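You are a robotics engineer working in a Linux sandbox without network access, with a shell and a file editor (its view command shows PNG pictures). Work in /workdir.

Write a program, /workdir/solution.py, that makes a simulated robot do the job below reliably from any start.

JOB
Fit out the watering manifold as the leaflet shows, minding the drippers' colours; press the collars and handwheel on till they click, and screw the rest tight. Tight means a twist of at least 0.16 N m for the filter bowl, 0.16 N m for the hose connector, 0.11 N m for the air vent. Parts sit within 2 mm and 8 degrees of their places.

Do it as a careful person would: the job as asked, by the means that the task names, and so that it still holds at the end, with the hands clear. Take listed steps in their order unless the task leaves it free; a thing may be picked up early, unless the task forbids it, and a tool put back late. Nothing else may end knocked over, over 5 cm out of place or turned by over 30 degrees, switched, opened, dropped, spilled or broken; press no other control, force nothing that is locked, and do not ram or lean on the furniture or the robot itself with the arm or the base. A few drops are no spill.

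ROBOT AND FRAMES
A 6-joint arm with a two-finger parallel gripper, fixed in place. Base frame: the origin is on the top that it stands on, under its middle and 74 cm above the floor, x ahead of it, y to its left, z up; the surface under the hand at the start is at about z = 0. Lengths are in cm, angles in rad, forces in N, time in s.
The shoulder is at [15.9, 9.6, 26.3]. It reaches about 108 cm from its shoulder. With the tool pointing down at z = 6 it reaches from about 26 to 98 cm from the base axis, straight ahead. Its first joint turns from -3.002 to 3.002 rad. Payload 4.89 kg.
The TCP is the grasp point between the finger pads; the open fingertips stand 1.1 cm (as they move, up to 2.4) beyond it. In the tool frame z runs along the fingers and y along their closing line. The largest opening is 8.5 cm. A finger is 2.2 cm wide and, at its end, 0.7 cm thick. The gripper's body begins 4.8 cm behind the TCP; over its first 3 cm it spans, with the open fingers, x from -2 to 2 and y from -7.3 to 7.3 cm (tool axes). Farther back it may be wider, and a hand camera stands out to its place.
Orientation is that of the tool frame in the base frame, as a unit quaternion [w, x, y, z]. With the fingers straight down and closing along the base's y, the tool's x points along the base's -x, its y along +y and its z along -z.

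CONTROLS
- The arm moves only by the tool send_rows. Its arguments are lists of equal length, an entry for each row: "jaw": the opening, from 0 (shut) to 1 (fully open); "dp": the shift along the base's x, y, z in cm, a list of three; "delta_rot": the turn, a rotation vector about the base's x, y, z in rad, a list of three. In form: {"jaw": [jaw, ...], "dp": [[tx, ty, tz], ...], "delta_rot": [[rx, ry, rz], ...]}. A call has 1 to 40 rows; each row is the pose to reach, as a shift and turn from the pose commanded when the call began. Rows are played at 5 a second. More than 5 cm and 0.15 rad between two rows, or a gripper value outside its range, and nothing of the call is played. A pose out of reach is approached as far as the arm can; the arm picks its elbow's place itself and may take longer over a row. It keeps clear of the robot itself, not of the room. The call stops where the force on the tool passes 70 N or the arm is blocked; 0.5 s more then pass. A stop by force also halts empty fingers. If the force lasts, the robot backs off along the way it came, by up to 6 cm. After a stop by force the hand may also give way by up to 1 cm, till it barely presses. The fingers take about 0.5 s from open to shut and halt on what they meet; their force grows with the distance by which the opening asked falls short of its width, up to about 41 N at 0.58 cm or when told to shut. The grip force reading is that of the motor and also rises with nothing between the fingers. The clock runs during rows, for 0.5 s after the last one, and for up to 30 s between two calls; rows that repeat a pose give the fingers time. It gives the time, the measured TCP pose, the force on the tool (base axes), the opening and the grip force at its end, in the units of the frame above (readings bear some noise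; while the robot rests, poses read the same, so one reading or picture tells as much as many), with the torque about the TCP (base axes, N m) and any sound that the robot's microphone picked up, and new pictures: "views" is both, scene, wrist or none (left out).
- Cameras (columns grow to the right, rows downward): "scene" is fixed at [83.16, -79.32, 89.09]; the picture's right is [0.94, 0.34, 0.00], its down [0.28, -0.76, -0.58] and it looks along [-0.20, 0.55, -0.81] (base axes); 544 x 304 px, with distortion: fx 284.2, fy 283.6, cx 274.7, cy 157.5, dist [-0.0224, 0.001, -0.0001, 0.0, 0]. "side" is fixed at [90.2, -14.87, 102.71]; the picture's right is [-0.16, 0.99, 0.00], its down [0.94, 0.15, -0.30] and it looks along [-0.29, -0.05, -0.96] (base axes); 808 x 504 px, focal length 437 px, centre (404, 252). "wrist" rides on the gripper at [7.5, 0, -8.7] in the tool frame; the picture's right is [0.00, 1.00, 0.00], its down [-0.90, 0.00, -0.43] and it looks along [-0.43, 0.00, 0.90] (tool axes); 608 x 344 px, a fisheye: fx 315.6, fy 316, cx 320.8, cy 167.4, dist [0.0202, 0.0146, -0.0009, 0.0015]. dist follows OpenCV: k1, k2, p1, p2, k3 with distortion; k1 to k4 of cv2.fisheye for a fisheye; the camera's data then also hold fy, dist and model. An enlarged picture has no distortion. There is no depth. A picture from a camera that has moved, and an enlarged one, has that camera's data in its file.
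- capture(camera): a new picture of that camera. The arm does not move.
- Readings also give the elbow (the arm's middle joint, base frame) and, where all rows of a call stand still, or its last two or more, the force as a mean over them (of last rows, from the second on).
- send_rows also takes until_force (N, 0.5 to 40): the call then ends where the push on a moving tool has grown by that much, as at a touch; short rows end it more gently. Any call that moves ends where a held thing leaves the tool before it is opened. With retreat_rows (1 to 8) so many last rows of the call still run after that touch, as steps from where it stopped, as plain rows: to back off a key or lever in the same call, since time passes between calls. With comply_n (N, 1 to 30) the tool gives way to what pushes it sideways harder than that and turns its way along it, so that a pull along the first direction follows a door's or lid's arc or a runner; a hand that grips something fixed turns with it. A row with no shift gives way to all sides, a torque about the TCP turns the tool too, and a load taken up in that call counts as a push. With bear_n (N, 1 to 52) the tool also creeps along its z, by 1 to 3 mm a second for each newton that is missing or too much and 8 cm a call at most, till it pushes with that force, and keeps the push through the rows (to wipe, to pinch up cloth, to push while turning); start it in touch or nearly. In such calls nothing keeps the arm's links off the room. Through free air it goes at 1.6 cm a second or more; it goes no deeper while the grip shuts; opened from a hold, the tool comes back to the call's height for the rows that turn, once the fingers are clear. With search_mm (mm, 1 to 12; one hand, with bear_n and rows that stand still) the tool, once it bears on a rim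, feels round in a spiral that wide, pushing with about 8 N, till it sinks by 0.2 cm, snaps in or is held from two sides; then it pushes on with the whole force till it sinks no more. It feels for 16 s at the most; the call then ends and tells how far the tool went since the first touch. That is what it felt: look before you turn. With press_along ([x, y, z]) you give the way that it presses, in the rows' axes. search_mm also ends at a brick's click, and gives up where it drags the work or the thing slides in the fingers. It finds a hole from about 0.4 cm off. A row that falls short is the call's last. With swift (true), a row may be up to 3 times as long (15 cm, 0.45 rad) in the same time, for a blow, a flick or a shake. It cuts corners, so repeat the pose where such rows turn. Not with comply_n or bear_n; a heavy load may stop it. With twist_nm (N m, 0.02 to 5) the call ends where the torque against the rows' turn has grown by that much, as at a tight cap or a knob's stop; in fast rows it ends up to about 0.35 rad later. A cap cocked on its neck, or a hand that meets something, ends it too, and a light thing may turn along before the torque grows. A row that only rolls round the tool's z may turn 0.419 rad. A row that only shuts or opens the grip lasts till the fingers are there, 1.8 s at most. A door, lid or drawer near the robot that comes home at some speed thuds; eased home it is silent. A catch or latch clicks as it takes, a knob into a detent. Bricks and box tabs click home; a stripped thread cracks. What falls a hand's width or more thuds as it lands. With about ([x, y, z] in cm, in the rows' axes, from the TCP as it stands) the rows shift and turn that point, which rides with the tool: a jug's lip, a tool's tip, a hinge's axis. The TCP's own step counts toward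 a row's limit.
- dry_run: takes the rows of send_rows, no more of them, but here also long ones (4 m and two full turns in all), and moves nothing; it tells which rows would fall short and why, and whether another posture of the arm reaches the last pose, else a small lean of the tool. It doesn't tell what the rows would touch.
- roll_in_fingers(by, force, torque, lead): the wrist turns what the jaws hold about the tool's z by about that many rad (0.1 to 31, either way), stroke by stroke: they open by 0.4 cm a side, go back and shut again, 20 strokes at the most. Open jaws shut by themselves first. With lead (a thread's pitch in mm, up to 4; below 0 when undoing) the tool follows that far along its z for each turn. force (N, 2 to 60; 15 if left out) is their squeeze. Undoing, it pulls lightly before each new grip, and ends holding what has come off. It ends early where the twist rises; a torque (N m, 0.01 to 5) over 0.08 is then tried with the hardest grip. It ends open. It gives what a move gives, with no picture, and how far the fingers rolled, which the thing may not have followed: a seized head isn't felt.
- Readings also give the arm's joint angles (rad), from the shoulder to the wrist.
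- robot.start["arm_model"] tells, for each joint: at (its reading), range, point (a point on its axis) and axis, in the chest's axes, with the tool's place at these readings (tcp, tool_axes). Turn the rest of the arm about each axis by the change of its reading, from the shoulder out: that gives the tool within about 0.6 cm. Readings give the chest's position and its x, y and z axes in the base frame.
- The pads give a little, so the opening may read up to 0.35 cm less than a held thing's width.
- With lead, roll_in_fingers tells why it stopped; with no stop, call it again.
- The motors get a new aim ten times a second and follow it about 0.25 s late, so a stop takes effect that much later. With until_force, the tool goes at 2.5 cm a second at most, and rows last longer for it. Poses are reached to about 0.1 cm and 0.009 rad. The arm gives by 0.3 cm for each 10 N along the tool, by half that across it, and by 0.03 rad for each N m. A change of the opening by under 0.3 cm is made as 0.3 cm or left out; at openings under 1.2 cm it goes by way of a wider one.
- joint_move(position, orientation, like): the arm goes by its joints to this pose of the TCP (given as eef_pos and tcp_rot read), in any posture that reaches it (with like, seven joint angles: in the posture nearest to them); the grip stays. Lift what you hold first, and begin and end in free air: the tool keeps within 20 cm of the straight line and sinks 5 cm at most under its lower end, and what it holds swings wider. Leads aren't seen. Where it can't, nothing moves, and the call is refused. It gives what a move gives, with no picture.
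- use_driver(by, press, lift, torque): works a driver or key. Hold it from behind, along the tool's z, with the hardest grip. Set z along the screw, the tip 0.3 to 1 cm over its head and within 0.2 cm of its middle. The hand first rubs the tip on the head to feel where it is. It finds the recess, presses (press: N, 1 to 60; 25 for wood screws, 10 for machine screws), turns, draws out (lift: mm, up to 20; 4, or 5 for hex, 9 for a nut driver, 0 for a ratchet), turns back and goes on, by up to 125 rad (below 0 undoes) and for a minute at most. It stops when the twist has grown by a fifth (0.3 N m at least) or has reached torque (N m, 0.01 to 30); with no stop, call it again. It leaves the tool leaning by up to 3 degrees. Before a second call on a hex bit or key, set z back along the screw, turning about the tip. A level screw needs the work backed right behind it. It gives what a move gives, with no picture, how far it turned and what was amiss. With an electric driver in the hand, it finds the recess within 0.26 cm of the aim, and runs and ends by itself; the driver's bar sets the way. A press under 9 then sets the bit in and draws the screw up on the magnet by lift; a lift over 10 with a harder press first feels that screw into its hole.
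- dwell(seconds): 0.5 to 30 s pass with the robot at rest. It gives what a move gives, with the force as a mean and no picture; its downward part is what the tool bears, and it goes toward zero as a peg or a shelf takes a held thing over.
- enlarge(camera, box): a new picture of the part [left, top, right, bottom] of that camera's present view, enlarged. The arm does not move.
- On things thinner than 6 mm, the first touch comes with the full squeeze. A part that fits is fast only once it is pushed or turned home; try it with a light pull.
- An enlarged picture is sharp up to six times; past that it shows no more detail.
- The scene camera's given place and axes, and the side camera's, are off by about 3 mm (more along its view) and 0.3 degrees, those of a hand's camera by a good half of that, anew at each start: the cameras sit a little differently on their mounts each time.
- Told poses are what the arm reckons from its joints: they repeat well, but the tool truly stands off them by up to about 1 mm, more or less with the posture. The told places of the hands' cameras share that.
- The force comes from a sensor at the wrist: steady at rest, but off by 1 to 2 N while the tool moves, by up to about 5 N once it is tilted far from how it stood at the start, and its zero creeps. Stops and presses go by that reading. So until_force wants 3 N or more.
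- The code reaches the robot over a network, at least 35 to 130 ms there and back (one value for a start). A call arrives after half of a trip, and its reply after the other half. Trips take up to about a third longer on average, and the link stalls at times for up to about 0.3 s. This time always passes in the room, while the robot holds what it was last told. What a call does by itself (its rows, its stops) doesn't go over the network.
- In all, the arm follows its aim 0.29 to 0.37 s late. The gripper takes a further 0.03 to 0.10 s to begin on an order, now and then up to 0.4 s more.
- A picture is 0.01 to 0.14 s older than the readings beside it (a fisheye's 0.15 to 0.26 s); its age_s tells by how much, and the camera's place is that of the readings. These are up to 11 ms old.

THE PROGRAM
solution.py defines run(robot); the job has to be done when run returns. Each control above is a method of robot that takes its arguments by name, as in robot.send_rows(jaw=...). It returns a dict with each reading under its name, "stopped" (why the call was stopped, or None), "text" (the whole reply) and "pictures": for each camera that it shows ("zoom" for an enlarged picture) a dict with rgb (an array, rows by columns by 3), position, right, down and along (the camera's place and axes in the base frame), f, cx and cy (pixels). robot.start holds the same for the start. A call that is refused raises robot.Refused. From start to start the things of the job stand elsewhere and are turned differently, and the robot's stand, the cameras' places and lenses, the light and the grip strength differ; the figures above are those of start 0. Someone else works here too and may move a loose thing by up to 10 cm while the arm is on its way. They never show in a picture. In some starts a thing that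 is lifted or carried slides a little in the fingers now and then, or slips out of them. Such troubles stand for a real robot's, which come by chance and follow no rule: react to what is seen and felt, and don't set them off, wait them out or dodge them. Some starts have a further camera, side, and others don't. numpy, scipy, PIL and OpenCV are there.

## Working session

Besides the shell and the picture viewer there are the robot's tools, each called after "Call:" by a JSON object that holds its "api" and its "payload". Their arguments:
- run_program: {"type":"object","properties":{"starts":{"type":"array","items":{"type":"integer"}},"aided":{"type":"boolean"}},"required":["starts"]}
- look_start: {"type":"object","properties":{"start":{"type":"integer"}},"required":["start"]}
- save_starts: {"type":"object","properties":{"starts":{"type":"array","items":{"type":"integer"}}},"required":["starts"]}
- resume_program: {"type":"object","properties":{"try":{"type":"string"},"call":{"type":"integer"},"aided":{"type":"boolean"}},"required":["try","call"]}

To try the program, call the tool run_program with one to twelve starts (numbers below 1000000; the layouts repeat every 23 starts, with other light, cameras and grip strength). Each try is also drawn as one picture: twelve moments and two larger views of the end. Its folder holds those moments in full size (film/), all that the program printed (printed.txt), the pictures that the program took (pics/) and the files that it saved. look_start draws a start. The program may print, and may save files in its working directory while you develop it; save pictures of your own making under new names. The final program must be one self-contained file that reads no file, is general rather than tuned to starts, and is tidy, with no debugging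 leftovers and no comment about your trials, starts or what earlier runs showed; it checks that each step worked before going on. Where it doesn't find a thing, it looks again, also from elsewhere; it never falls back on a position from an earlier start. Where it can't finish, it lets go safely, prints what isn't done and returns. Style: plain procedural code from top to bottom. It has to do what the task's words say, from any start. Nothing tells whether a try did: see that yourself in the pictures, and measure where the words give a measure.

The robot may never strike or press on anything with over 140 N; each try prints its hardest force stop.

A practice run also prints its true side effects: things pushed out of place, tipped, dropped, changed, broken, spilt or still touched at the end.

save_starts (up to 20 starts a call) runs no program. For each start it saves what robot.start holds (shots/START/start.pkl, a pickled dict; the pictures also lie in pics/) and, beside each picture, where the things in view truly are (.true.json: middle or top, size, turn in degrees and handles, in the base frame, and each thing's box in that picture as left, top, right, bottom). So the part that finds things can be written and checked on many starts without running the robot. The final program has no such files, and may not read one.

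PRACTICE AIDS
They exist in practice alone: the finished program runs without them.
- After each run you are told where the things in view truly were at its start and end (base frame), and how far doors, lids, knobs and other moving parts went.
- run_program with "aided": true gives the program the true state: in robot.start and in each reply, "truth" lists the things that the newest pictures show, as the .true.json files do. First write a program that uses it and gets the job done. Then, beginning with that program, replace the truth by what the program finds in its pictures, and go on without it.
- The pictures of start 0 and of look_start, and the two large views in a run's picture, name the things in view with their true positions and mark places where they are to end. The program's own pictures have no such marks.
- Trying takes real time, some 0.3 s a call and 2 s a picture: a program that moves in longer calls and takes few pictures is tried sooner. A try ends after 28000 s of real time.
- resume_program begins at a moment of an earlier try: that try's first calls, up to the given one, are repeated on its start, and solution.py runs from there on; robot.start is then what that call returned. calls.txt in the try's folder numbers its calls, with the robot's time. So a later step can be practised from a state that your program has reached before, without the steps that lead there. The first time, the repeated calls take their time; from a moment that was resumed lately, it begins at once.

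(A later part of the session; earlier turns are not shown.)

```bash
cd /workdir && sed -n 1,420p src/e_job.py
```

```text
# ---------------------------------------------------------------------------------------------
# Getting to know the table

def find_manifold(job):
    """Find the manifold and the leaflet behind it, from the fixed cameras and then from above."""
    views = [make_view(picture) for name, picture in job.robot.start['pictures'].items() if name != 'wrist']
    found = [spot_manifold(view, (45, 0), 60) + (view,) for view in views]
    pose, quality, view = max(found, key=lambda f: f[1])
    guesses = [pose[1]] * (quality > 0.3) + [(60 * np.cos(a), 60 * np.sin(a), 0) for a in (0, -0.6, 0.6, -1.2, 1.2)]
    for k, guess in enumerate(guesses):
        heading = yaw_of(pose) + np.pi / 2 if k == 0 and quality > 0.3 else np.arctan2(guess[1], guess[0])
        view = look_at(job, guess + 6 * yawed(heading)[:, 0], 50, heading, wrists=(1,))
        seen, fitness = spot_manifold(view, guess, 30)
        if fitness > 0.35:
            job.manifold = seen
            job.leaflet = spot_leaflet(view, seen)
            log('found', seen[1], yaw_of(seen), job.leaflet[1], fitness)  #dbg
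            return
    raise Setback('the manifold is nowhere to be seen')


def calibrate_camera(job):
    """Measure the manifold from all sides, which also tells how the camera sits on the hand."""
    views, yaw = [], yaw_of(job.manifold)
    for x, side in ((-4, 0.1), (-3, 1.1), (3, 2.0), (4, 3.0)):
        views.append(look_at(job, to_world(job.manifold, (x, 0, 4)), 24, yaw + side))
    job.manifold, change = calibrate(views, fit_manifold(views[1], job.manifold)[0], manifold_model())
    job.mount = job.mount + change
    log('calibrated', job.manifold[1], yaw_of(job.manifold), job.mount)  #dbg


def missing(job, kind):
    return sum(part.kind == kind for part in job.loose) < job.wanted[kind]


def forget(job, point, reach):
    job.loose = [part for part in job.loose if np.linalg.norm(middle_of(part.shape, part.pose) - point) > reach]


def remember(job, part):
    forget(job, middle_of(part.shape, part.pose), 1.8)
    job.loose.append(part)


def standing_parts(job, view, kinds, middle, span):
    """What looks like upright parts of these kinds, beside the manifold; the best first."""
    hidden = large_obstacles(job) + [block(job.manifold, (-BOARD[0], -BOARD[1], 0), BOARD[:2] + (3.4,))]
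    hidden += [pillar(pose, radius_of(shape), height_of(shape)) for shape, pose in manifold_solids(job)]
    return best_first(part for kind in kinds for part in spot(view, kind, middle, span, hidden))


def is_new(job, part):
    return all(np.linalg.norm((middle_of(p.shape, p.pose) - part.pose[1])[:2]) > 2 for p in job.loose)


def take_stock(job, close, middle):
    """Add the upright parts that a close view shows to the list. Where that makes one too many, a
    neighbour has been moved, and is struck off. Tells whether there were new ones."""
    news = False
    for part in standing_parts(job, close, [kind for kind in KINDS if job.wanted[kind]], middle, 14):
        if part.merit > SURE and is_new(job, part):
            near = [p for p in job.loose if p.kind == part.kind and np.linalg.norm(p.pose[1] - part.pose[1]) < 12]
            if near and not missing(job, part.kind):
                gone = min(near, key=lambda p: shifted(close, p.kind, p.pose, (0.5, 0.5, 0)).merit)
                forget(job, middle_of(gone.shape, gone.pose), 0.1)
            remember(job, part)
            (job.rack if part.shape == 'dripper' else job.spots).append(on_table(part.pose[1]))
            news = True
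    return news


def scan(job, view, middle):
    """Look closely wherever a view hints at an upright part that is still missing."""
    hints = standing_parts(job, view, [kind for kind in KINDS if missing(job, kind)], middle, 36)
    for _ in range(5):
        hints = [hint for hint in hints if hint.merit > 0.42 and missing(job, hint.kind) and is_new(job, hint)]
        if not hints:
            return
        places = np.array([middle_of(hint.shape, hint.pose) for hint in hints])
        near = places[np.linalg.norm(places - places[0], axis=1) < 12]
        middle = places[0] + np.clip(near.mean(0) - places[0], -4, 4)
        take_stock(job, look_closely(job, view, middle, 10), middle)
        hints = [hint for hint, place in zip(hints, places) if np.linalg.norm(place - middle) > 7]


def examine(job, kind, point, *guesses):
    """Look at a place from three sides. Gives the part of this kind that lies there, or None."""
    heading = yaw_of(job.hand) + np.pi
    views = [look_closely(job, look_at(job, point, 25, heading + 2.1 * k, 0.25), point, 7) for k in range(3)]
    part = locate(job, views, kind, point, guesses)
    log('  examined', kind, middle_of(part.shape, part.pose), 'lean', round(lean_of(part.pose), 2), round(part.merit, 2), to_local(job.manifold, middle_of(part.shape, part.pose)))  #dbg
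    return part if part.merit > 0.5 else None


def scan_for_fallen(job, view, middle, kind):
    """Look closely wherever a part that has fallen may lie in a view: at its colour, and between the pipes."""
    shape, image = KINDS[kind][0], likeness(view, kind).copy()
    for other, pose in manifold_solids(job) + [(part.shape, part.pose) for part in job.loose]:
        cv2.fillConvexPoly(image, cv2.convexHull(project(view, to_world(pose, 1.1 * skin(other))).astype(np.int32)), 0)
    places = colour_patches(view, image, shape, middle, 26, 1.4, large_obstacles(job))[:12]
    places = sorted(places, key=lambda place: np.linalg.norm(place - middle))[:5]
    nooks = to_world(job.manifold, [STEPS[len(job.fitted)][1] + (4,)] + [(x, 0.3, 2) for x in (-9.5, -4, 1.5, 7)])
    places += [nook for nook in nooks[in_sight(view, nooks)] if np.linalg.norm(nook - middle) < 18]
    hints = [locate(job, [look_closely(job, view, place, 7)], kind, place) for place in places]
    log('  suspects', [round(float(hint.merit), 2) for hint in hints])  #dbg
    tried = []
    for hint in best_first(hints):
        place = middle_of(shape, hint.pose)
        if hint.merit > 0.55 and len(tried) < 3 and all(np.linalg.norm((place - other)[:2]) > 2 for other in tried):
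            tried.append(place)
            part = examine(job, kind, place, hint.pose)
            if part is not None:
                return remember(job, part)


def survey(job, kind=None):
    """Look the table over, from ever more places, until all the parts are known, or all of one kind."""
    around = [(26, 0), (-30, 2), (-30, -10), (-36, 16), (28, 14), (26, -14), (0, -14), (0, 4), (-45, 0), (42, 0)]
    places = list(to_world(job.manifold, [xy + (0,) for xy in around]))
    if job.lost is not None:
        places = [job.lost] * 2 + sorted(places, key=lambda place: np.linalg.norm(place - job.lost))
    for k, point in enumerate(places):
        if not any(missing(job, other) for other in KINDS if kind in (None, other)):
            break
        try:
            view = look_at(job, point, 40, yaw_of(job.hand) if k == 1 and job.lost is not None else None)
            scan(job, view, point)
            if kind is not None and missing(job, kind):
                scan_for_fallen(job, view, point, kind)
        except Setback:
            log('survey', point, sys.exc_info()[1])  #dbg
            continue
    job.lost = None


# ---------------------------------------------------------------------------------------------
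# Taking a part

def upright_grip(shape):
    """The pose of a part in the hand when it is held as it should be."""
    height, depth, width = GRIPS[shape]
    return np.diag([-1.0, 1, -1]), UP * (tip_length(width) - depth + height)


def most_tilt(shape):
    """How far the hand can be tilted while it holds a part upright on the table."""
    return 1.35 if height_of(shape) >= 5 else 1.0


def slanting_grasps(part):
    """Ways to take a part in any attitude: the hand's rotations, its TCP's places, and what each way costs.

    For each rotation the pads are laid where they hold the longest stretch of the part, and so that
    they will not reach below its foot once it is upright. For tight places there are further ways, with
    the fingertips less deep or nearer to one end."""
    shape, axis, height = part.shape, part.pose[0][:, 2], height_of(part.shape)
    headings, tilts = heading_grid([t for t in 0.16 * np.arange(-8, 9) if abs(t) < most_tilt(shape)], 72)
    rotations = hand_rotations(headings + np.arctan2(axis[1], axis[0]), tilts)
    ax, ay, az = (axis @ rotations).T[..., None]
    crooked, slant = np.abs(ay) > 0.2, np.arccos(np.clip(-az, -1, 1))
    rightable = ~crooked & (slant < most_tilt(shape) - 0.03)
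    # Where the pads may lie: at a level of the part, aside from its axis, and with the tips that deep.
    level, aside, depth = (a.ravel() for a in np.meshgrid(
        np.linspace(0.1, 0.9, 9) * height, np.linspace(-0.75, 0.75, 7), (0.2, 0.3, 0.4, 0.55, 0.8, 1.2)))
    lowest = (part.pose[1][2] + level * axis[2] - 1.1 * np.abs(np.sin(tilts))[:, None]
              - aside * rotations[:, 2, :1] + depth * rotations[:, 2, 2:])
    deepest = level - aside * ax - 1.1 * np.abs(ax) + depth * az
    # How long a stretch of the part they then hold.
    zs = np.linspace(0, height, 29)
    radii, along = radii_at(SHAPES[shape][0], zs), zs - level[:, None]
    beside, beyond = np.abs(aside[:, None] + along * ax[..., None]) - 1.1, along * az[..., None] - depth[:, None]
    widest = np.sqrt(np.maximum(radii ** 2 - np.maximum(beside, 0) ** 2 - np.maximum(beyond, 0) ** 2, 0).max(-1))
    on_pad = np.maximum(beside, beyond) < -0.14
    hold = np.where(crooked, 1.2 * on_pad.mean(-1), (on_pad & (radii > widest[..., None] - 0.1)).sum(-1) * zs[1])
    merits = (np.minimum(hold, 1.2) + 0.1 * widest - 0.15 * np.abs(aside) - 0.1 * np.abs(depth - 0.6)
              - 0.06 * np.abs(level - np.where(crooked, height / 2, GRIPS[shape][0])))
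    merits[(hold < 0.3) | (rightable & (deepest < 0.2 + 0.7 * (shape == 'dripper')))] = -np.inf
    # For each rotation, the best place within each stretch of the part and above each floor.
    stretches = [level > 0] + [crooked | (np.abs(level / height - share) < 0.15) for share in (0.2, 0.5, 0.8)]
    floors = (0, BOARD[2], RACK[1] + 0.2, max(middle_of(shape, part.pose)[2] - 0.8, 0))
    choices = [np.where(stretch & (lowest > floor + 0.2), merits, -np.inf) for stretch in stretches for floor in floors]
    pairs = [(n, row.argmax()) for choice in choices for n, row in enumerate(choice) if row.max() > -np.inf]
    k, best = np.unique(np.array(pairs, int).reshape(-1, 2), axis=0).T
    in_hand = np.c_[aside[best], ay[k, 0] * (level[best] - height / 2), 2.35 - depth[best]]
    points = part.pose[1] + level[best, None] * axis - spun(rotations[k], in_hand)
    costs = (3 * np.maximum(slant[k, 0], np.abs(tilts[k])) + 6 * np.abs(ay[k, 0]) + 2 * (1.4 - merits[k, best])
             + 8 * ~rightable[k, 0])
    return rotations[k], points, np.where(crooked[k, 0], 40 + 3 * np.abs(tilts[k]) - 5 * merits[k, best], costs)


def rolled_grasps(part):
    """Ways to take a tall upright part by its top with the hand both tilted and rolled, which gets it
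    past things at the end of its reach: rotations, places and costs."""
    tilted = hand_rotations(*heading_grid(np.outer((1, -1), np.linspace(0.35, 0.75, 5)).ravel(), 72))
    rotations = np.vstack([tilted @ yawed(roll) for roll in (0.6, 1.0, -0.6, -1.0)])
    skew = rotations[:, 2, 1]
    in_hand = np.outer(skew, [0, 0.6, 0]) + [0, 0, 0.8]
    return rotations, part.pose[1] + (height_of(part.shape) - 1.9) * UP - spun(rotations, in_hand), 5 * np.abs(skew)


def wall_grasps(part):
    """Ways to take the seal by its wall, with one finger square in its bore: rotations, places and costs."""
    rotations = np.vstack([part.pose[0] @ hand_rotations(*heading_grid((0,), 48))] * 2)
    in_hand = np.outer(np.repeat([1, -1], 48), [0, SEAL_ASTRIDE / 2 + 0.35, 0]) + tip_length(SEAL_ASTRIDE) * UP
    leans = np.arccos(np.clip(-rotations[:, 2, 2], -1, 1))
    return rotations, to_world(part.pose, 0.3 * UP) - spun(rotations, in_hand), np.where(leans < 1, leans, np.inf)


def grasps(part):
    """Groups of ways to take a part, the better first: the opening, and the hand's rotations, its places
    on the way in, and the costs."""
    shape, width = part.shape, 2 * radius_of(part.shape)
    backs = np.array([[STAND_OFF], [3], [1.2], [0]])

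    def ways_in(rotations, points, costs):
        return rotations, points[:, None] - backs * rotations[:, None, :, 2], costs
    if lean_of(part.pose) < 0.1:
        for count, spare in ((24, 1.8), (72, 1.1)):
            rotations, points = upright_ways(upright_grip(shape), part.pose[1] + backs * UP, 0, count)
            yield GRIPS[shape][2] + spare, (rotations, points, np.zeros(count))
    rotations, points, costs = slanting_grasps(part)
    for low, high, opening in ((-1, 8, width + 1.4), (-1, 8, width + 0.7), (8, 25, width + 1.2), (8, 25, width + 0.4),
                               (25, 50, size_of(shape) + 1.0), (25, 50, size_of(shape) + 0.2)):
        chosen = (costs >= low) & (costs < high)
        if opening <= FULL_OPENING:
            yield opening, ways_in(rotations[chosen], points[chosen], costs[chosen])
    if lean_of(part.pose) < 0.1 and height_of(shape) >= 5:
        yield width + 2.3, ways_in(*rolled_grasps(part))
    if shape == 'filter seal':
        yield SEAL_ASTRIDE, ways_in(*wall_grasps(part))


def approach(job, part, wrists, margin):
    """Bring the open hand to a part, but not by a way that has failed before. Gives the pose in which
    to take it, or None if there is no way."""
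    for opening, (rotations, stops, costs) in grasps(part):
        for rotation, point in job.failed:
            alike = np.einsum('nij,ij->n', rotations, rotation) > 2.9
            costs = np.where(alike & (np.linalg.norm(stops[:, -1] - point, axis=1) < 1.2), np.inf, costs)
        if opening < job.opening - 0.5:
            set_opening(job, opening)
        index = go_best(job, rotations, stops, costs, hand_balls(opening), obstacles(job, but=part), margin, wrists)
        if index is not None:
            set_opening(job, opening)
            log('  approach', round(costs[index], 1), round(opening, 1), margin)  #dbg
            return rotations[index], stops[index, -1]
    return None


def ways_out(job, part):
    """The shifts that would bring a part, past all else, to where it can be taken."""
    blocks, body = obstacles(job, but=part), to_world(part.pose, skin(part.shape)) + 0.2 * UP
    for way in (length * job.manifold[0] @ yawed(k * np.pi / 4)[:, 0] for length in (2.5, 5, 8) for k in range(8)):
        moved = Record(shape=part.shape, pose=(part.pose[0], part.pose[1] + way))
        if distances(body + np.linspace(0.25 * way, way, 6)[:, None], blocks).min() > -0.15 and \
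                any(ranked(job, *ways, hand_balls(opening), blocks, 0.2) for opening, ways in grasps(moved)):
            yield way


def drag(job, part):
    """Draw a part that cannot be taken where it lies into the open, under the shut fingertips.
    Tells whether there was a way to."""
    middle, body = middle_of(part.shape, part.pose), to_world(part.pose, skin(part.shape))
    top = np.r_[middle[:2], body[:, 2].max()]
    rotations = np.repeat(hand_rotations(*heading_grid((0, 0.25, -0.25))), 3, 0)
    aside = np.tile([0, -0.7, 0.7], 72)
    points = top - spun(rotations, np.c_[aside, 0 * aside, 0 * aside + tip_length(0)])
    set_opening(job, 0)
    for way in ways_out(job, part):
        stops = points[:, None] + [3 * UP, 0 * UP, way / 2, way]
        index = go_best(job, rotations, stops, np.abs(aside), hand_balls(0), obstacles(job, but=part), 0.05)
        if index is not None:
            log('  drag', way)  #dbg
            if shift(job, -3.8 * UP, 0.2, until_force=4)['stopped']:
                shift(job, -0.15 * UP)
                shift(job, way, 0.4, until_force=12)
            shift(job, 4 * UP, 1.0)
            forget(job, middle, 1.0)
            job.lost = on_table(middle + way)
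            return True
    return False


def find_again(job, part):
    """Look closely at a part before it is taken. Gives how far it is from where it was thought to be,
    or None where things are not as they were. A part that is hidden from here is left to the touch."""
    middle = middle_of(part.shape, part.pose)
    close = look_closely(job, look(job), middle, 10)
    news = take_stock(job, close, middle)
    forget(job, middle, 0.1)
    seen, other = (shifted(close, part.kind, pose, (0.7, 0.7, 0), solids_near(job, middle))
                   for pose in (part.pose, flipped(part.shape, part.pose)))
    log('  again', round(seen.merit, 2), round(other.merit, 2), seen.pose[1] - part.pose[1], news)  #dbg
    if seen.merit == 0 and not news:
        seen = part
    elif seen.merit < 0.5 or (other.merit > seen.merit and part.shape not in REVERSIBLE and lean_of(part.pose) < 0.1):
        job.lost = on_table(middle)
        if max(seen.merit, other.merit) > 0.4 and not news:
            seen = examine(job, part.kind, middle, part.pose)
            job.loose += [seen] * (seen is not None)
        return None
    remember(job, seen)
    return None if news else seen.pose[1] - part.pose[1]


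def lift(job, part):
    """Lift a part that has been gripped; from between the fittings gently, and round what overhangs it."""
    body = to_world(part.pose, skin(part.shape))
    blocks, height = manifold_obstacles(job), 5.8 - body[:, 2].min()
    if (lean_of(part.pose) < 0.1 and height < 2.2) or distances(body, blocks).min() > 0.5:
        return shift(job, 2.2 * UP, 0.8)
    balls = hand_balls(job.gap)
    points, radii = np.vstack([body, to_world(job.hand, balls[:, :3])]), np.r_[0 * body[:, 0], balls[:, 3] - 0.3]
    rises = np.linspace(0.5, max(height, 2.2), 12)[:, None, None] * UP
    sides = [length * yawed(k * np.pi / 6)[:, 0] for length in (0, 0.4, 0.8) for k in range(12)]
    rooms = [(distances(points + side + rises, blocks) - radii).min() for side in sides]
    side = sides[np.argmax(np.minimum(rooms, 0.25) - 0.1 * np.linalg.norm(sides, axis=1))]
    log('  lift', side, height)  #dbg
    shift(job, side + 0.5 * UP, 0.3, until_force=7)
    return shift(job, rises[-1, 0] - 0.5 * UP, 0.4, until_force=10)


def grip(job, part, pose):
    """Go down round a part, close the fingers and lift it. The pose counts as failed until that is done."""
    shape, middle, back = part.shape, middle_of(part.shape, part.pose), STAND_OFF * pose[0][:, 2]
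    settle(job, (pose[0], pose[1] - back), 0.06)
    reply = shift(job, pose[1] - job.hand[1], 0.5, until_force=6)
    forget(job, middle, 1.0)
    job.failed.append(pose)
    if reply['stopped'] and np.linalg.norm(pose[1] - job.hand[1]) > 0.3:
        shift(job, pose[1] - back - job.hand[1], 1.0)
        job.lost = on_table(middle)
        raise Setback(f'the fingers have met something beside the {part.kind}')
    if not reply['stopped']:
        settle(job, pose, 0.06)
    in_hand, opening = relative(job.hand, part.pose), job.opening
    set_opening(job, SEAL_SQUEEZED if shape == 'filter seal' and opening > SEAL_ASTRIDE else 0)
    log('  gripped', part.kind, part.pose[1], 'gap', job.gap, job.squeeze, job.force, 'tilt', round(np.pi - lean_of(job.hand), 2), 'axis', in_hand[0][:, 2], job.joints[4])  #dbg
    if not is_holding(job):
        set_opening(job, opening)
        shift(job, -back, 1.0)
        job.lost = on_table(middle)
        raise Setback(f'the fingers have not closed on the {part.kind}')
    job.held = as_held(job, part, in_hand, opening)
    lift(job, part)
    log('  lifted', job.gap, job.held.pose[1], round(in_hand_tilt(job.held.pose), 2), job.held.square, job.held.tries)  #dbg
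    check_hold(job)
    job.failed.pop()


def as_held(job, part, in_hand, opening):
    """How a part lies in the fingers once they have closed on it and, as a rule, turned it square to them."""
    shape, axis, attitude = part.shape, in_hand[0][:, 2], job.hand[0]
    square, astride = abs(axis[1]) < 0.21, shape == 'filter seal' and opening == SEAL_ASTRIDE
    if square or (abs(axis[1]) < 0.75 and job.gap < 2 * radius_of(shape)):
        level = to_local(in_hand, (tip_length(job.gap) - 0.8) * UP)[2]
        pivot, axis = to_world(in_hand, level * UP) * [1, astride, 1], unit(axis * [1, 0, 1])
        in_hand = pointing(shape, pivot + (height_of(shape) / 2 - level) * axis, axis)
        attitude = attitude if square or lean_of(part.pose) > 0.1 else hand_rotations(0, in_hand_tilt(in_hand))
    as_usual = shape == 'dripper' or np.linalg.norm(in_hand[1] - upright_grip(shape)[1]) < 0.25
    good = square and as_usual and (shape == 'filter seal' or abs(job.gap - GRIPS[shape][2] + 0.1) < 0.3)
    return Record(kind=part.kind, shape=shape, pose=in_hand, square=square, astride=astride, attitude=attitude,
                  gap=job.gap, release=GRIPS[shape][2] + 0.9 if good else opening, tries=0 if good else MOST_TRIES)


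def held_pose(job):
    return compose(job.hand, job.held.pose)


def foot_height(job):
    return held_pose(job)[1][2]


def let_go(job):
    """Open the fingers and draw the hand back."""
    held, job.held = job.held, None
    set_opening(job, held.release)
    top = to_world(held.pose, height_of(held.shape) * UP)[2]
    shift(job, -max(tip_length(job.gap) - top + 2.8, 4) * job.hand[0][:, 2], 1.0)


def in_hand_tilt(in_hand):
    """How far the hand has to be tilted for a part that it holds to stand upright."""
    return np.arctan2(-in_hand[0][0, 2], -in_hand[0][2, 2])


def upright_ways(in_hand, feet, yaw, count=24):
    """Ways to hold a part upright with its foot at each of these points: the hand's rotations and places."""
    rotations = hand_rotations(np.linspace(-np.pi, np.pi, count, endpoint=False) + yaw, in_hand_tilt(in_hand))
    return rotations, np.asarray(feet) - (rotations @ in_hand[1])[:, None]


def can_be_fitted(held):
    """Whether a part is held well enough to be fitted; a thread needs it on the hand's axis."""
    tilt = abs(in_hand_tilt(held.pose))
    if held.shape in TIGHT:
        return held.tries < MOST_TRIES and tilt < 0.06 and abs(held.pose[1][0]) < 0.2
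    return held.tries < MOST_TRIES and tilt < (most_tilt(held.shape) if held.shape == 'dripper' else 0.12)


def free_spots(job, shape):
    """Free places, among those where parts have stood, that are easy to reach from all sides; the best first."""
    known = np.array(job.spots + job.rack + [job.manifold[1]])
    spots = np.unique(np.round((known + known[:, None]).reshape(-1, 3) / 6), axis=0) * 3
    room = np.min([distances(spots + z * UP, obstacles(job)) for z in (0.5, 8)], axis=0) - radius_of(shape)
    reach = np.linalg.norm(spots - on_table(JOINT_POINTS[0]), axis=1)
    costs = (np.maximum(9 - room, 0) + 0.5 * np.maximum(np.abs(reach - 56) - 14, 0)
             + 0.03 * np.linalg.norm(spots - job.hand[1], axis=1))
    return spots[room > 1.5][np.argsort(costs[room > 1.5])]


def resting_attitudes(held):
    """Rotations of the hand in which a held part could rest on the table: standing, lying, upside down,
    or else as it was found."""
    tilt = in_hand_tilt(held.pose)
    tilts = [tilt - np.sign(tilt) * quarter * np.pi / 2 for quarter in range(held.shape == 'dripper', 3)]
    return [hand_rotations(0, t) for t in tilts if abs(t) < most_tilt(held.shape) and held.square] + [held.attitude]
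```

```bash
cd /workdir && sed -n 420,800p src/e_job.py; cat src/f_dbg.py
```

```text
def awkwardness(job, axes, place):
    """For a ring of ways in which a part could lie at a place: how hard it would be to stand it up from there."""
    rotations = hand_rotations(np.arctan2(axes[:, 1], axes[:, 0]), -0.96)
    stops = place + UP - np.array([[2.5 + STAND_OFF], [2.5]]) * rotations[:, None, :, 2]
    blocked = np.ones(len(axes))
    blocked[[k for k, _ in ranked(job, rotations, stops, 0 * blocked, hand_balls(5), obstacles(job), 0.05)]] = 0
    return 3 * (blocked + np.roll(blocked, 1) + np.roll(blocked, -1)) * (abs(axes[0, 2]) < 0.7)


def touch_down(job):
    """Lower the held part onto the table. The seal wedges itself on a finger that is in its bore, and
    comes free as that finger is pushed on through it, toward its middle."""
    if job.held.astride:
        shift(job, (0.3 - foot_height(job)) * UP, 0.8)
        check_hold(job)
        set_opening(job, SEAL_ASTRIDE)
        shift(job, 1.2 * (unit(on_table(held_pose(job)[1] - job.hand[1])) - UP), 0.08, until_force=9)
    else:
        shift(job, -4 * UP, 0.2, until_force=4)
        check_hold(job)


def set_down(job):
    """Put the held part on a free place, as nearly upright as can be, so that it can be taken better."""
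    held, balls = job.held, hand_balls(job.held.release)
    for attitude, place in [(a, place) for a in resting_attitudes(held) for place in free_spots(job, held.shape)[:12]]:
        rotations = turns(UP, np.linspace(-np.pi, np.pi, 24, endpoint=False)) @ attitude
        lowest = min(lowest_point(held.shape, compose((attitude, np.zeros(3)), held.pose)),
                     (balls[:, :3] @ attitude[2] - balls[:, 3]).min() - 0.1)
        points = on_table(place - rotations @ middle_of(held.shape, held.pose)) - lowest * UP
        costs = awkwardness(job, rotations @ held.pose[0][:, 2], place)
        stops = np.stack([points + 3 * UP, points - STAND_OFF * rotations[:, :, 2], points], 1)
        index = go_best(job, rotations, stops, costs, balls, obstacles(job), 0)
        if index is not None:
            break
    else:
        raise Setback(f'there is no free place for the {held.kind}')
    settle(job, (rotations[index], points[index] + 3 * UP), 0.1)
    touch_down(job)
    pose = held_pose(job)
    log('  set down', pose[1], 'lean', round(lean_of(pose), 2), 'tilt', round(np.pi - lean_of(job.hand), 2), 'low', round(lowest_point(held.shape, pose), 2), costs[index])  #dbg
    let_go(job)
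    part = make_part(held.kind, standing(pose[1]), 1.0)
    if lean_of(pose) >= 0.1 or not held.square or held.shape == 'dripper':
        job.lost = on_table(pose[1])
        part = examine(job, held.kind, middle_of(held.shape, pose), pose)
    if part is not None:
        job.lost = None
        remember(job, part)


def seat_ways(job, shape, at, in_hand):
    """Ways to hold a part upright well above its seat, close above it, and on it."""
    home, _, _, over = SEATS[shape]
    feet = to_world(job.manifold, [at + (z,) for z in (max(over + 1.3, 10), over + 1.3, home)])
    return upright_ways(in_hand, feet, yaw_of(job.manifold))


def postures_for(job, shape, at):
    """The postures of the wrist in which a part can be fitted."""
    rotations, stops = seat_ways(job, shape, at, upright_grip(shape))
    balls, blocks = hand_balls(GRIPS[shape][2] + 0.9), obstacles(job)
    return {np.sign(joints[4]) for _, joints in ranked(job, rotations, stops, np.zeros(24), balls, blocks, 0)}


def is_seated(job, part, at, slack=0.0):
    """Whether a part that has been seen stands at its home on the manifold, or at most slack above it."""
    off = to_local(job.manifold, part.pose[1]) - (at + (SEATS[part.shape][0],))
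    return np.linalg.norm(off[:2]) < 0.4 and -0.22 < off[2] < 0.22 + slack and lean_of(part.pose) < 0.14 + 0.2 * slack


def fetch(job, kind, at):
    """Get a part of this kind into the hand so that it can be fitted, unless one lies on the seat and
    only wants pressing home."""
    for _ in range(10):
        if job.held is not None:
            if can_be_fitted(job.held):
                return
            set_down(job)
        if job.lost is not None or not any(part.kind == kind for part in job.loose):
            survey(job, kind)
        parts = [part for part in job.loose if part.kind == kind]
        if not parts:
            raise Setback(f'no {kind} is to be seen')
        part = min(parts, key=lambda p: abs(np.linalg.norm(p.pose[1]) - 50) - 100 * (lean_of(p.pose) + p.pose[1][2]))
        if part.shape not in TIGHT and is_seated(job, part, at, 0.3) and job.presses < 2:
            return forget(job, middle_of(part.shape, part.pose), 0.1)
        wrists = postures_for(job, part.shape, at)
        pose = approach(job, part, wrists, 0.05) or approach(job, part, wrists, -0.15)
        if pose is None and drag(job, part):
            continue
        pose = pose or approach(job, part, wrists, -0.45)
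        if pose is None:
            forget(job, middle_of(part.shape, part.pose), 12)
            job.lost = on_table(part.pose[1])
            raise Setback(f'there is no free way to the {kind}')
        off = find_again(job, part)
        if off is not None:
            part.pose = part.pose[0], part.pose[1] + off
            grip(job, part, (pose[0], pose[1] + off))
    raise Setback(f'the {kind} cannot be taken upright')


# ---------------------------------------------------------------------------------------------
# Fitting a part

def manifold_behind_hand(job):
    """The manifold's model, with what is in the hand hiding some of it."""
    model = manifold_model(job.fitted, with_board=True)
    if job.held is not None:
        model.screens = [(job.held.shape, relative(job.manifold, held_pose(job)))]
    return model


def check_manifold(job, view, at):
    """Measure the manifold anew, and search for it if it is no longer there."""
    before = to_world(job.manifold, at + (0,))
    pose, quality = fit([view], job.manifold, manifold_behind_hand(job), (.3, .3, 0, 0, 0, .01), pivot=at + (0,))
    if quality < 0.3:
        log('  manifold quality', quality)  #dbg
        found = [(pose, quality + 0.05), fit_manifold(view, job.manifold, job.fitted),
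                 spot_manifold(view, job.manifold[1], 14, job.fitted)]
        pose, quality = max(found, key=lambda f: f[1])
    if quality < 0.2:
        view = look_at(job, job.manifold[1], 42)
        pose, quality = spot_manifold(view, job.manifold[1], 24, job.fitted)
        job.manifold = pose if quality > 0.25 else job.manifold
        raise Setback('the manifold is not where it was')
    job.manifold = pose
    if np.linalg.norm(to_world(pose, at + (0,)) - before) > 0.8:
        raise Setback('the manifold has moved')
    LAST[1] = quality  #dbg


def measure_held(job, close):
    """Measure how the part lies in the fingers, in case it has slid."""
    shape = job.held.shape
    if shape == 'filter seal':
        close.focal, close.gap = close.focal * [job.gap / GRIPS[shape][2], 1], GRIPS[shape][2]
    middle, model, start = GRIPS[shape][0] * UP, make_model([(shape, standing((0, 0)))]), held_pose(job)
    start = job.hand[0] @ turn([0, in_hand_tilt(job.held.pose), 0]) @ np.diag([-1.0, 1, -1]), start[1]
    kept = slide(close, start, model, (.25, .12, 0, 0, 0, 0))
    kept, quality = fit([close], kept, model, (.3, .1, .03, 0, .005, 0), (5, 3, 2, 2), middle)
    fits = [(kept, quality + 0.1)]
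    if quality < 0.62:
        eye = to_local(kept, close.pose[1]) - middle
        engaged = height_of(shape) - GRIPS[shape][0] + GRIPS[shape][1]
        for depth in np.arange(0.42, -max(engaged, 1.3), -0.42):
            pose = nudged(kept, np.r_[eye * depth / eye[2] * [1, 0, 1], 0, 0, 0])
            pose = slide(close, pose, model, (.9, 0, 0, 0, .3, 0), middle)
            fits.append(fit([close], pose, model, (.3, .05, .4, 0, .15, 0), (7, 5, 3, 2, 2), middle))
    pose, quality = max(fits, key=lambda f: f[1])
    log('  held', job.held.pose[1], [(to_local(job.hand, p[1]).round(2).tolist(), round(float(in_hand_tilt(relative(job.hand, p))), 2), round(q, 2)) for p, q in (fits[0], max(fits[1:] or fits, key=lambda f: f[1]))], 'SLID' * (pose is not kept))  #dbg
    job.held.pose = relative(job.hand, pose)


def line_up(job, at):
    """Carry the held part to its seat and hold it upright just above that. Gives the seat's place."""
    shape = job.held.shape
    job.held.tries += 1
    rotations, stops = seat_ways(job, shape, at, job.held.pose)
    index = go_best(job, rotations, stops, np.zeros(24), hand_balls(GRIPS[shape][2] + 0.9), obstacles(job), 0)
    if index is None:
        raise Setback(f'there is no free way to the seat of the {job.held.kind}')
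    if stops[index, 0, 2] > stops[index, 1, 2] + 1:
        check_manifold(job, look(job), at)
        shift(job, stops[index, 1] - job.hand[1], 0.8, until_force=8)
        check_hold(job)
    view = look(job)
    check_manifold(job, view, at)
    close = look_closely(job, view, to_world(held_pose(job), 0.3 * height_of(shape) * UP), 2.5 + radius_of(shape))
    fine, fineness = fit([close], job.manifold, manifold_behind_hand(job), (.1, .1, 0, 0, 0, 0), (5, 3, 2))
    log('  seat', to_world(job.manifold, at + (0,)), round(LAST[1], 2), fine[1] - job.manifold[1], round(fineness, 2))  #dbg
    seat = to_world(job.manifold, at + (0,)) + 0.5 * (fine[1] - job.manifold[1]) * (fineness > 0.2)
    measure_held(job, close)
    if not can_be_fitted(Record(**{**vars(job.held), 'tries': 0})):
        raise Setback(f'the {job.held.kind} has slid in the fingers')
    rotation = upright_ways(job.held.pose, [seat], yaw_of(job.manifold))[0][index]
    settle(job, (rotation, seat + (SEATS[shape][3] + 0.4) * UP - rotation @ job.held.pose[1]), 0.04)
    check_hold(job)
    return seat


def push(job, force, way=0.0):
    """Push down with this force, after a free way of at most that length, and ease off again."""
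    more = max(force - max(job.force[2], 0), 4)
    shift(job, -(max(way, 0) + 0.055 * more + 0.2) * UP, 0.15 if force < 12 else 0.1, until_force=more)
    tell(job, f'push {force}')  #dbg
    if job.force[2] > 6:
        shift(job, 0.025 * job.force[2] * UP)
    check_hold(job)


def lower(job, seat):
    """Lower the held part until it rests on its seat, and feel for the way in if it stops on a rim."""
    _, rest, rim, over = SEATS[job.held.shape]
    if over > rim + 1:
        reply = shift(job, seat + (rim + 0.4) * UP - held_pose(job)[1], 0.3, until_force=9)
        tell(job, 'down')  #dbg
        if not reply['stopped']:
            settle(job, (job.hand[0], job.hand[1] + seat + (rim + 0.35) * UP - held_pose(job)[1]), 0.06)
    push(job, 10, foot_height(job) - rest)
    if foot_height(job) > rest + 0.22:
        send(job, np.zeros((10, 3)), bear_n=12, search_mm=4, press_along=[0, 0, -1])
        tell(job, 'search')  #dbg
        check_hold(job)
    if foot_height(job) > rest + 0.22:
        shift(job, (over + 1 - foot_height(job)) * UP, 0.5)
        check_hold(job)
        raise Setback(f'the {job.held.kind} does not go onto its seat')
    log('    off', ((held_pose(job)[1] - seat) @ job.hand[0])[:2])  #dbg


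def screw(job):
    """Turn the part between the fingers until it is tight. One that binds early, or never, is undone."""
    rolled, bound = 0.0, False
    while rolled < 34 and not bound:
        reply = note(job, job.robot.roll_in_fingers(by=24 if rolled == 0 else 6, force=20, lead=2,
                                                    torque=1.7 * TIGHT[job.held.shape]))
        tell(job, 'roll')  #dbg
        rolled += max(reply['fingers rolled'], 1)
        bound = 'twist' in (reply['stopped'] or '')
    if bound and rolled > 12:
        return True
    note(job, job.robot.roll_in_fingers(by=-min(rolled, 20) - 3, force=30, lead=-2))
    tell(job, 'undo')  #dbg
    return False


def press(job):
    """Press the held part home; a collar or the handwheel until it clicks."""
    shape = job.held.shape
    for force in PRESSING[shape][0]:
        if not (shape in SNAPPING and 'snap' in job.heard):
            push(job, force)
    return shape not in SNAPPING or 'snap' in job.heard


def press_with_fingertips(job, shape, at):
    """Press on the top of a part that lies on its seat, if need be harder than it can be pushed in the grip."""
    forces, opening = PRESSING[shape]
    job.presses += 1
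    top = SEATS[shape][1] + height_of(shape) + tip_length(opening)
    rotations = hand_rotations(np.linspace(-np.pi, np.pi, 24, endpoint=False) + yaw_of(job.manifold), 0)
    stops = np.tile(to_world(job.manifold, [at + (top + 3.5,), at + (top + 0.1,)]), (24, 1, 1))
    index = go_best(job, rotations, stops, np.zeros(24), hand_balls(opening), obstacles(job), 0)
    if index is None:
        raise Setback(f'there is no free way to the {shape}')
    set_opening(job, opening)
    settle(job, (rotations[index], stops[index, 0]))
    push(job, 10, 3.5)
    push(job, forces[-1] + 4)
    if shape in SNAPPING and 'snap' not in job.heard:
        send(job, np.zeros((8, 3)), bear_n=52)
        tell(job, 'bear')  #dbg
    shift(job, 5 * UP, 0.8)
    set_opening(job, GRIPS[shape][2] + 0.9)
    return shape not in SNAPPING or 'snap' in job.heard


def inspect(job, kind, at):
    """Look at a part that has been let go on its seat, in doubt from three sides. Gives it as seen, or None."""
    shape, view = KINDS[kind][0], look(job)
    job.manifold = fit([view], job.manifold, manifold_behind_hand(job), (.3, .3, 0, 0, 0, .01), pivot=at + (0,))[0]
    home = on_seat(job, at, SEATS[shape][0])
    middle = middle_of(shape, home)
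    close = look_closely(job, view, middle, 2.5 + radius_of(shape))
    part = shifted(close, kind, home, (0.06, 0.06, 1), solids_near(job, middle))
    log('  inspect', part.pose[1] - home[1], round(part.merit, 2))  #dbg
    if part.merit > 0.45 and is_seated(job, part, at):
        return part
    check_manifold(job, look_at(job, middle, 25), at)
    return examine(job, kind, middle)


def fit_part(job, kind, at):
    """Fetch a part, make it fast on its seat, and check that it is."""
    shape, fast = KINDS[kind][0], False
    fetch(job, kind, at)
    job.heard = ''
    if job.held is not None:
        lower(job, line_up(job, at))
        fast = screw(job) if shape in TIGHT else press(job)
        let_go(job)
    if not fast and shape not in TIGHT:
        fast = press_with_fingertips(job, shape, at)
    part = inspect(job, kind, at)
    if part is None:
        job.lost = to_world(job.manifold, at + (0,))
        raise Setback(f'the {kind} is not on its seat')
    if not (fast and is_seated(job, part, at)):
        remember(job, part)
        raise Setback(f'the {kind} has not gone home')
    job.wanted[kind], job.presses = job.wanted[kind] - 1, 0
    job.fitted.append((shape, standing(at, SEATS[shape][0])))


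def mend(job):
    """Something was heard to pop loose: press on what had clicked home near there, till it clicks again."""
    near = [(np.linalg.norm((to_world(job.manifold, pose[1]) - job.popped[-1])[:2]), shape, tuple(pose[1][:2]))
            for shape, pose in job.fitted if shape in SNAPPING]
    job.heard = ''
    any(press_with_fingertips(job, shape, at) for distance, shape, at in sorted(near) if distance < 9)
    job.popped.pop()
    job.presses = 0


# ---------------------------------------------------------------------------------------------
# The job

def get_ready(job):
    """Find the manifold, the leaflet and the parts."""
    if restore(job): return  #dbg
    find_manifold(job)
    calibrate_camera(job)
    survey(job)


def withdraw(job):
    """Put down whatever is still in the hand, and take the hand well clear of the work."""
    if job.held is not None:
        set_down(job)
    if job.manifold is not None:
        look_at(job, job.manifold[1], 42)


def persist(job, tries, step, *arguments):
    """Carry out a step, anew after each setback. Tells whether it has worked in the end."""
    for _ in range(tries):
        checkpoint(job, (step.__name__,) + arguments[:1])  #dbg
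        try:
            step(job, *arguments)
            return True
        except (Setback, job.robot.Refused) as setback:
            print(f'Setback: {setback}.')
            log('SETBACK', setback, job.robot.calls)  #dbg
    return False


def new_job(robot):
    """All that is known about the robot, the table and the progress of the work."""
    job = Record(
        robot=robot,
        hand=(LEVEL, np.zeros(3)),
        opening=FULL_OPENING,              # as last asked for
        mount=np.zeros(6),                 # how far the hand's camera is off its told place and axes
        manifold=None,
        leaflet=None,
        rack=[],                           # where the drippers have stood
        spots=[],                          # where the other parts have stood
        loose=[],                          # the parts that are known to lie about
        wanted={kind: KINDS[kind][1] for kind in KINDS},
        held=None,                         # the part in the fingers, with its pose in the hand
        fitted=[],                         # the shapes fitted so far, with their poses on the manifold
        lost=None,                         # where to begin looking for a part that has gone astray
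        failed=[],                         # poses of the hand in which a part could not be taken
        heard='',                          # the sounds since the present part was fetched
        popped=[],                         # where the hand was when something popped loose
        presses=0)                         # how often the fingertips have pressed on the present part
    note(job, robot.start)
    return job


def run(robot):
    """Fit the parts one by one, go clear, and tell what has been left undone."""
    robot = Counted(robot)  #dbg
    job = new_job(robot)
    going = persist(job, 3, get_ready)
    while going and len(job.fitted) < len(STEPS):
        going = persist(job, 8, fit_part, *STEPS[len(job.fitted)])
        while going and job.popped:
            going = persist(job, 3, mend)
    persist(job, 3, withdraw)
    left = [kind for kind, _ in STEPS[len(job.fitted):]]
    print(f"Not fitted: {', '.join(left)}." if left else 'The manifold is fitted out.')
    print('calls', robot.calls, 'time', robot.clock)  #dbg
import base64, pickle  #dbg
STATE = None  #dbg
class Counted:  #dbg
    def __init__(self, robot): self.__dict__.update(inner=robot, calls=0, start=robot.start, Refused=robot.Refused, clock=robot.start.get('time_s', 0))  #dbg
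    def __getattr__(self, name):  #dbg
        def call(**k):  #dbg
            self.calls += 1  #dbg
            r = getattr(self.inner, name)(**k)  #dbg
            self.clock = r.get('time_s') or self.clock  #dbg
            return r  #dbg
        return call  #dbg
def checkpoint(job, tag):  #dbg
    log('==', len(job.fitted), tag, 'call', job.robot.calls, 't', job.robot.clock)  #dbg
    pickle.dump({**{k: v for k, v in vars(job).items() if k != 'robot'}, 'calls': job.robot.calls}, open(f'state_{job.robot.calls}.pkl', 'wb'))  #dbg
def restore(job):  #dbg
    if STATE is None: return False  #dbg
    state = pickle.loads(base64.b64decode(STATE))  #dbg
    job.robot.calls = state.pop('calls')  #dbg
    vars(job).update(state); note(job, job.robot.start)  #dbg
    return True  #dbg
import sys  #dbg
LAST = [None, 0]  #dbg
def tell(job, tag):  #dbg
    reply = LAST[0]  #dbg
    extra = {k: v for k, v in reply.items() if k in ('fingers rolled', 'strokes')}  #dbg
    log('   ', tag, reply['time_s'], held_pose(job)[1] if job.held else job.hand[1], 'F', job.force, 'gap', job.gap, 'STOP' * bool(reply['stopped']), extra or '')  #dbg
```

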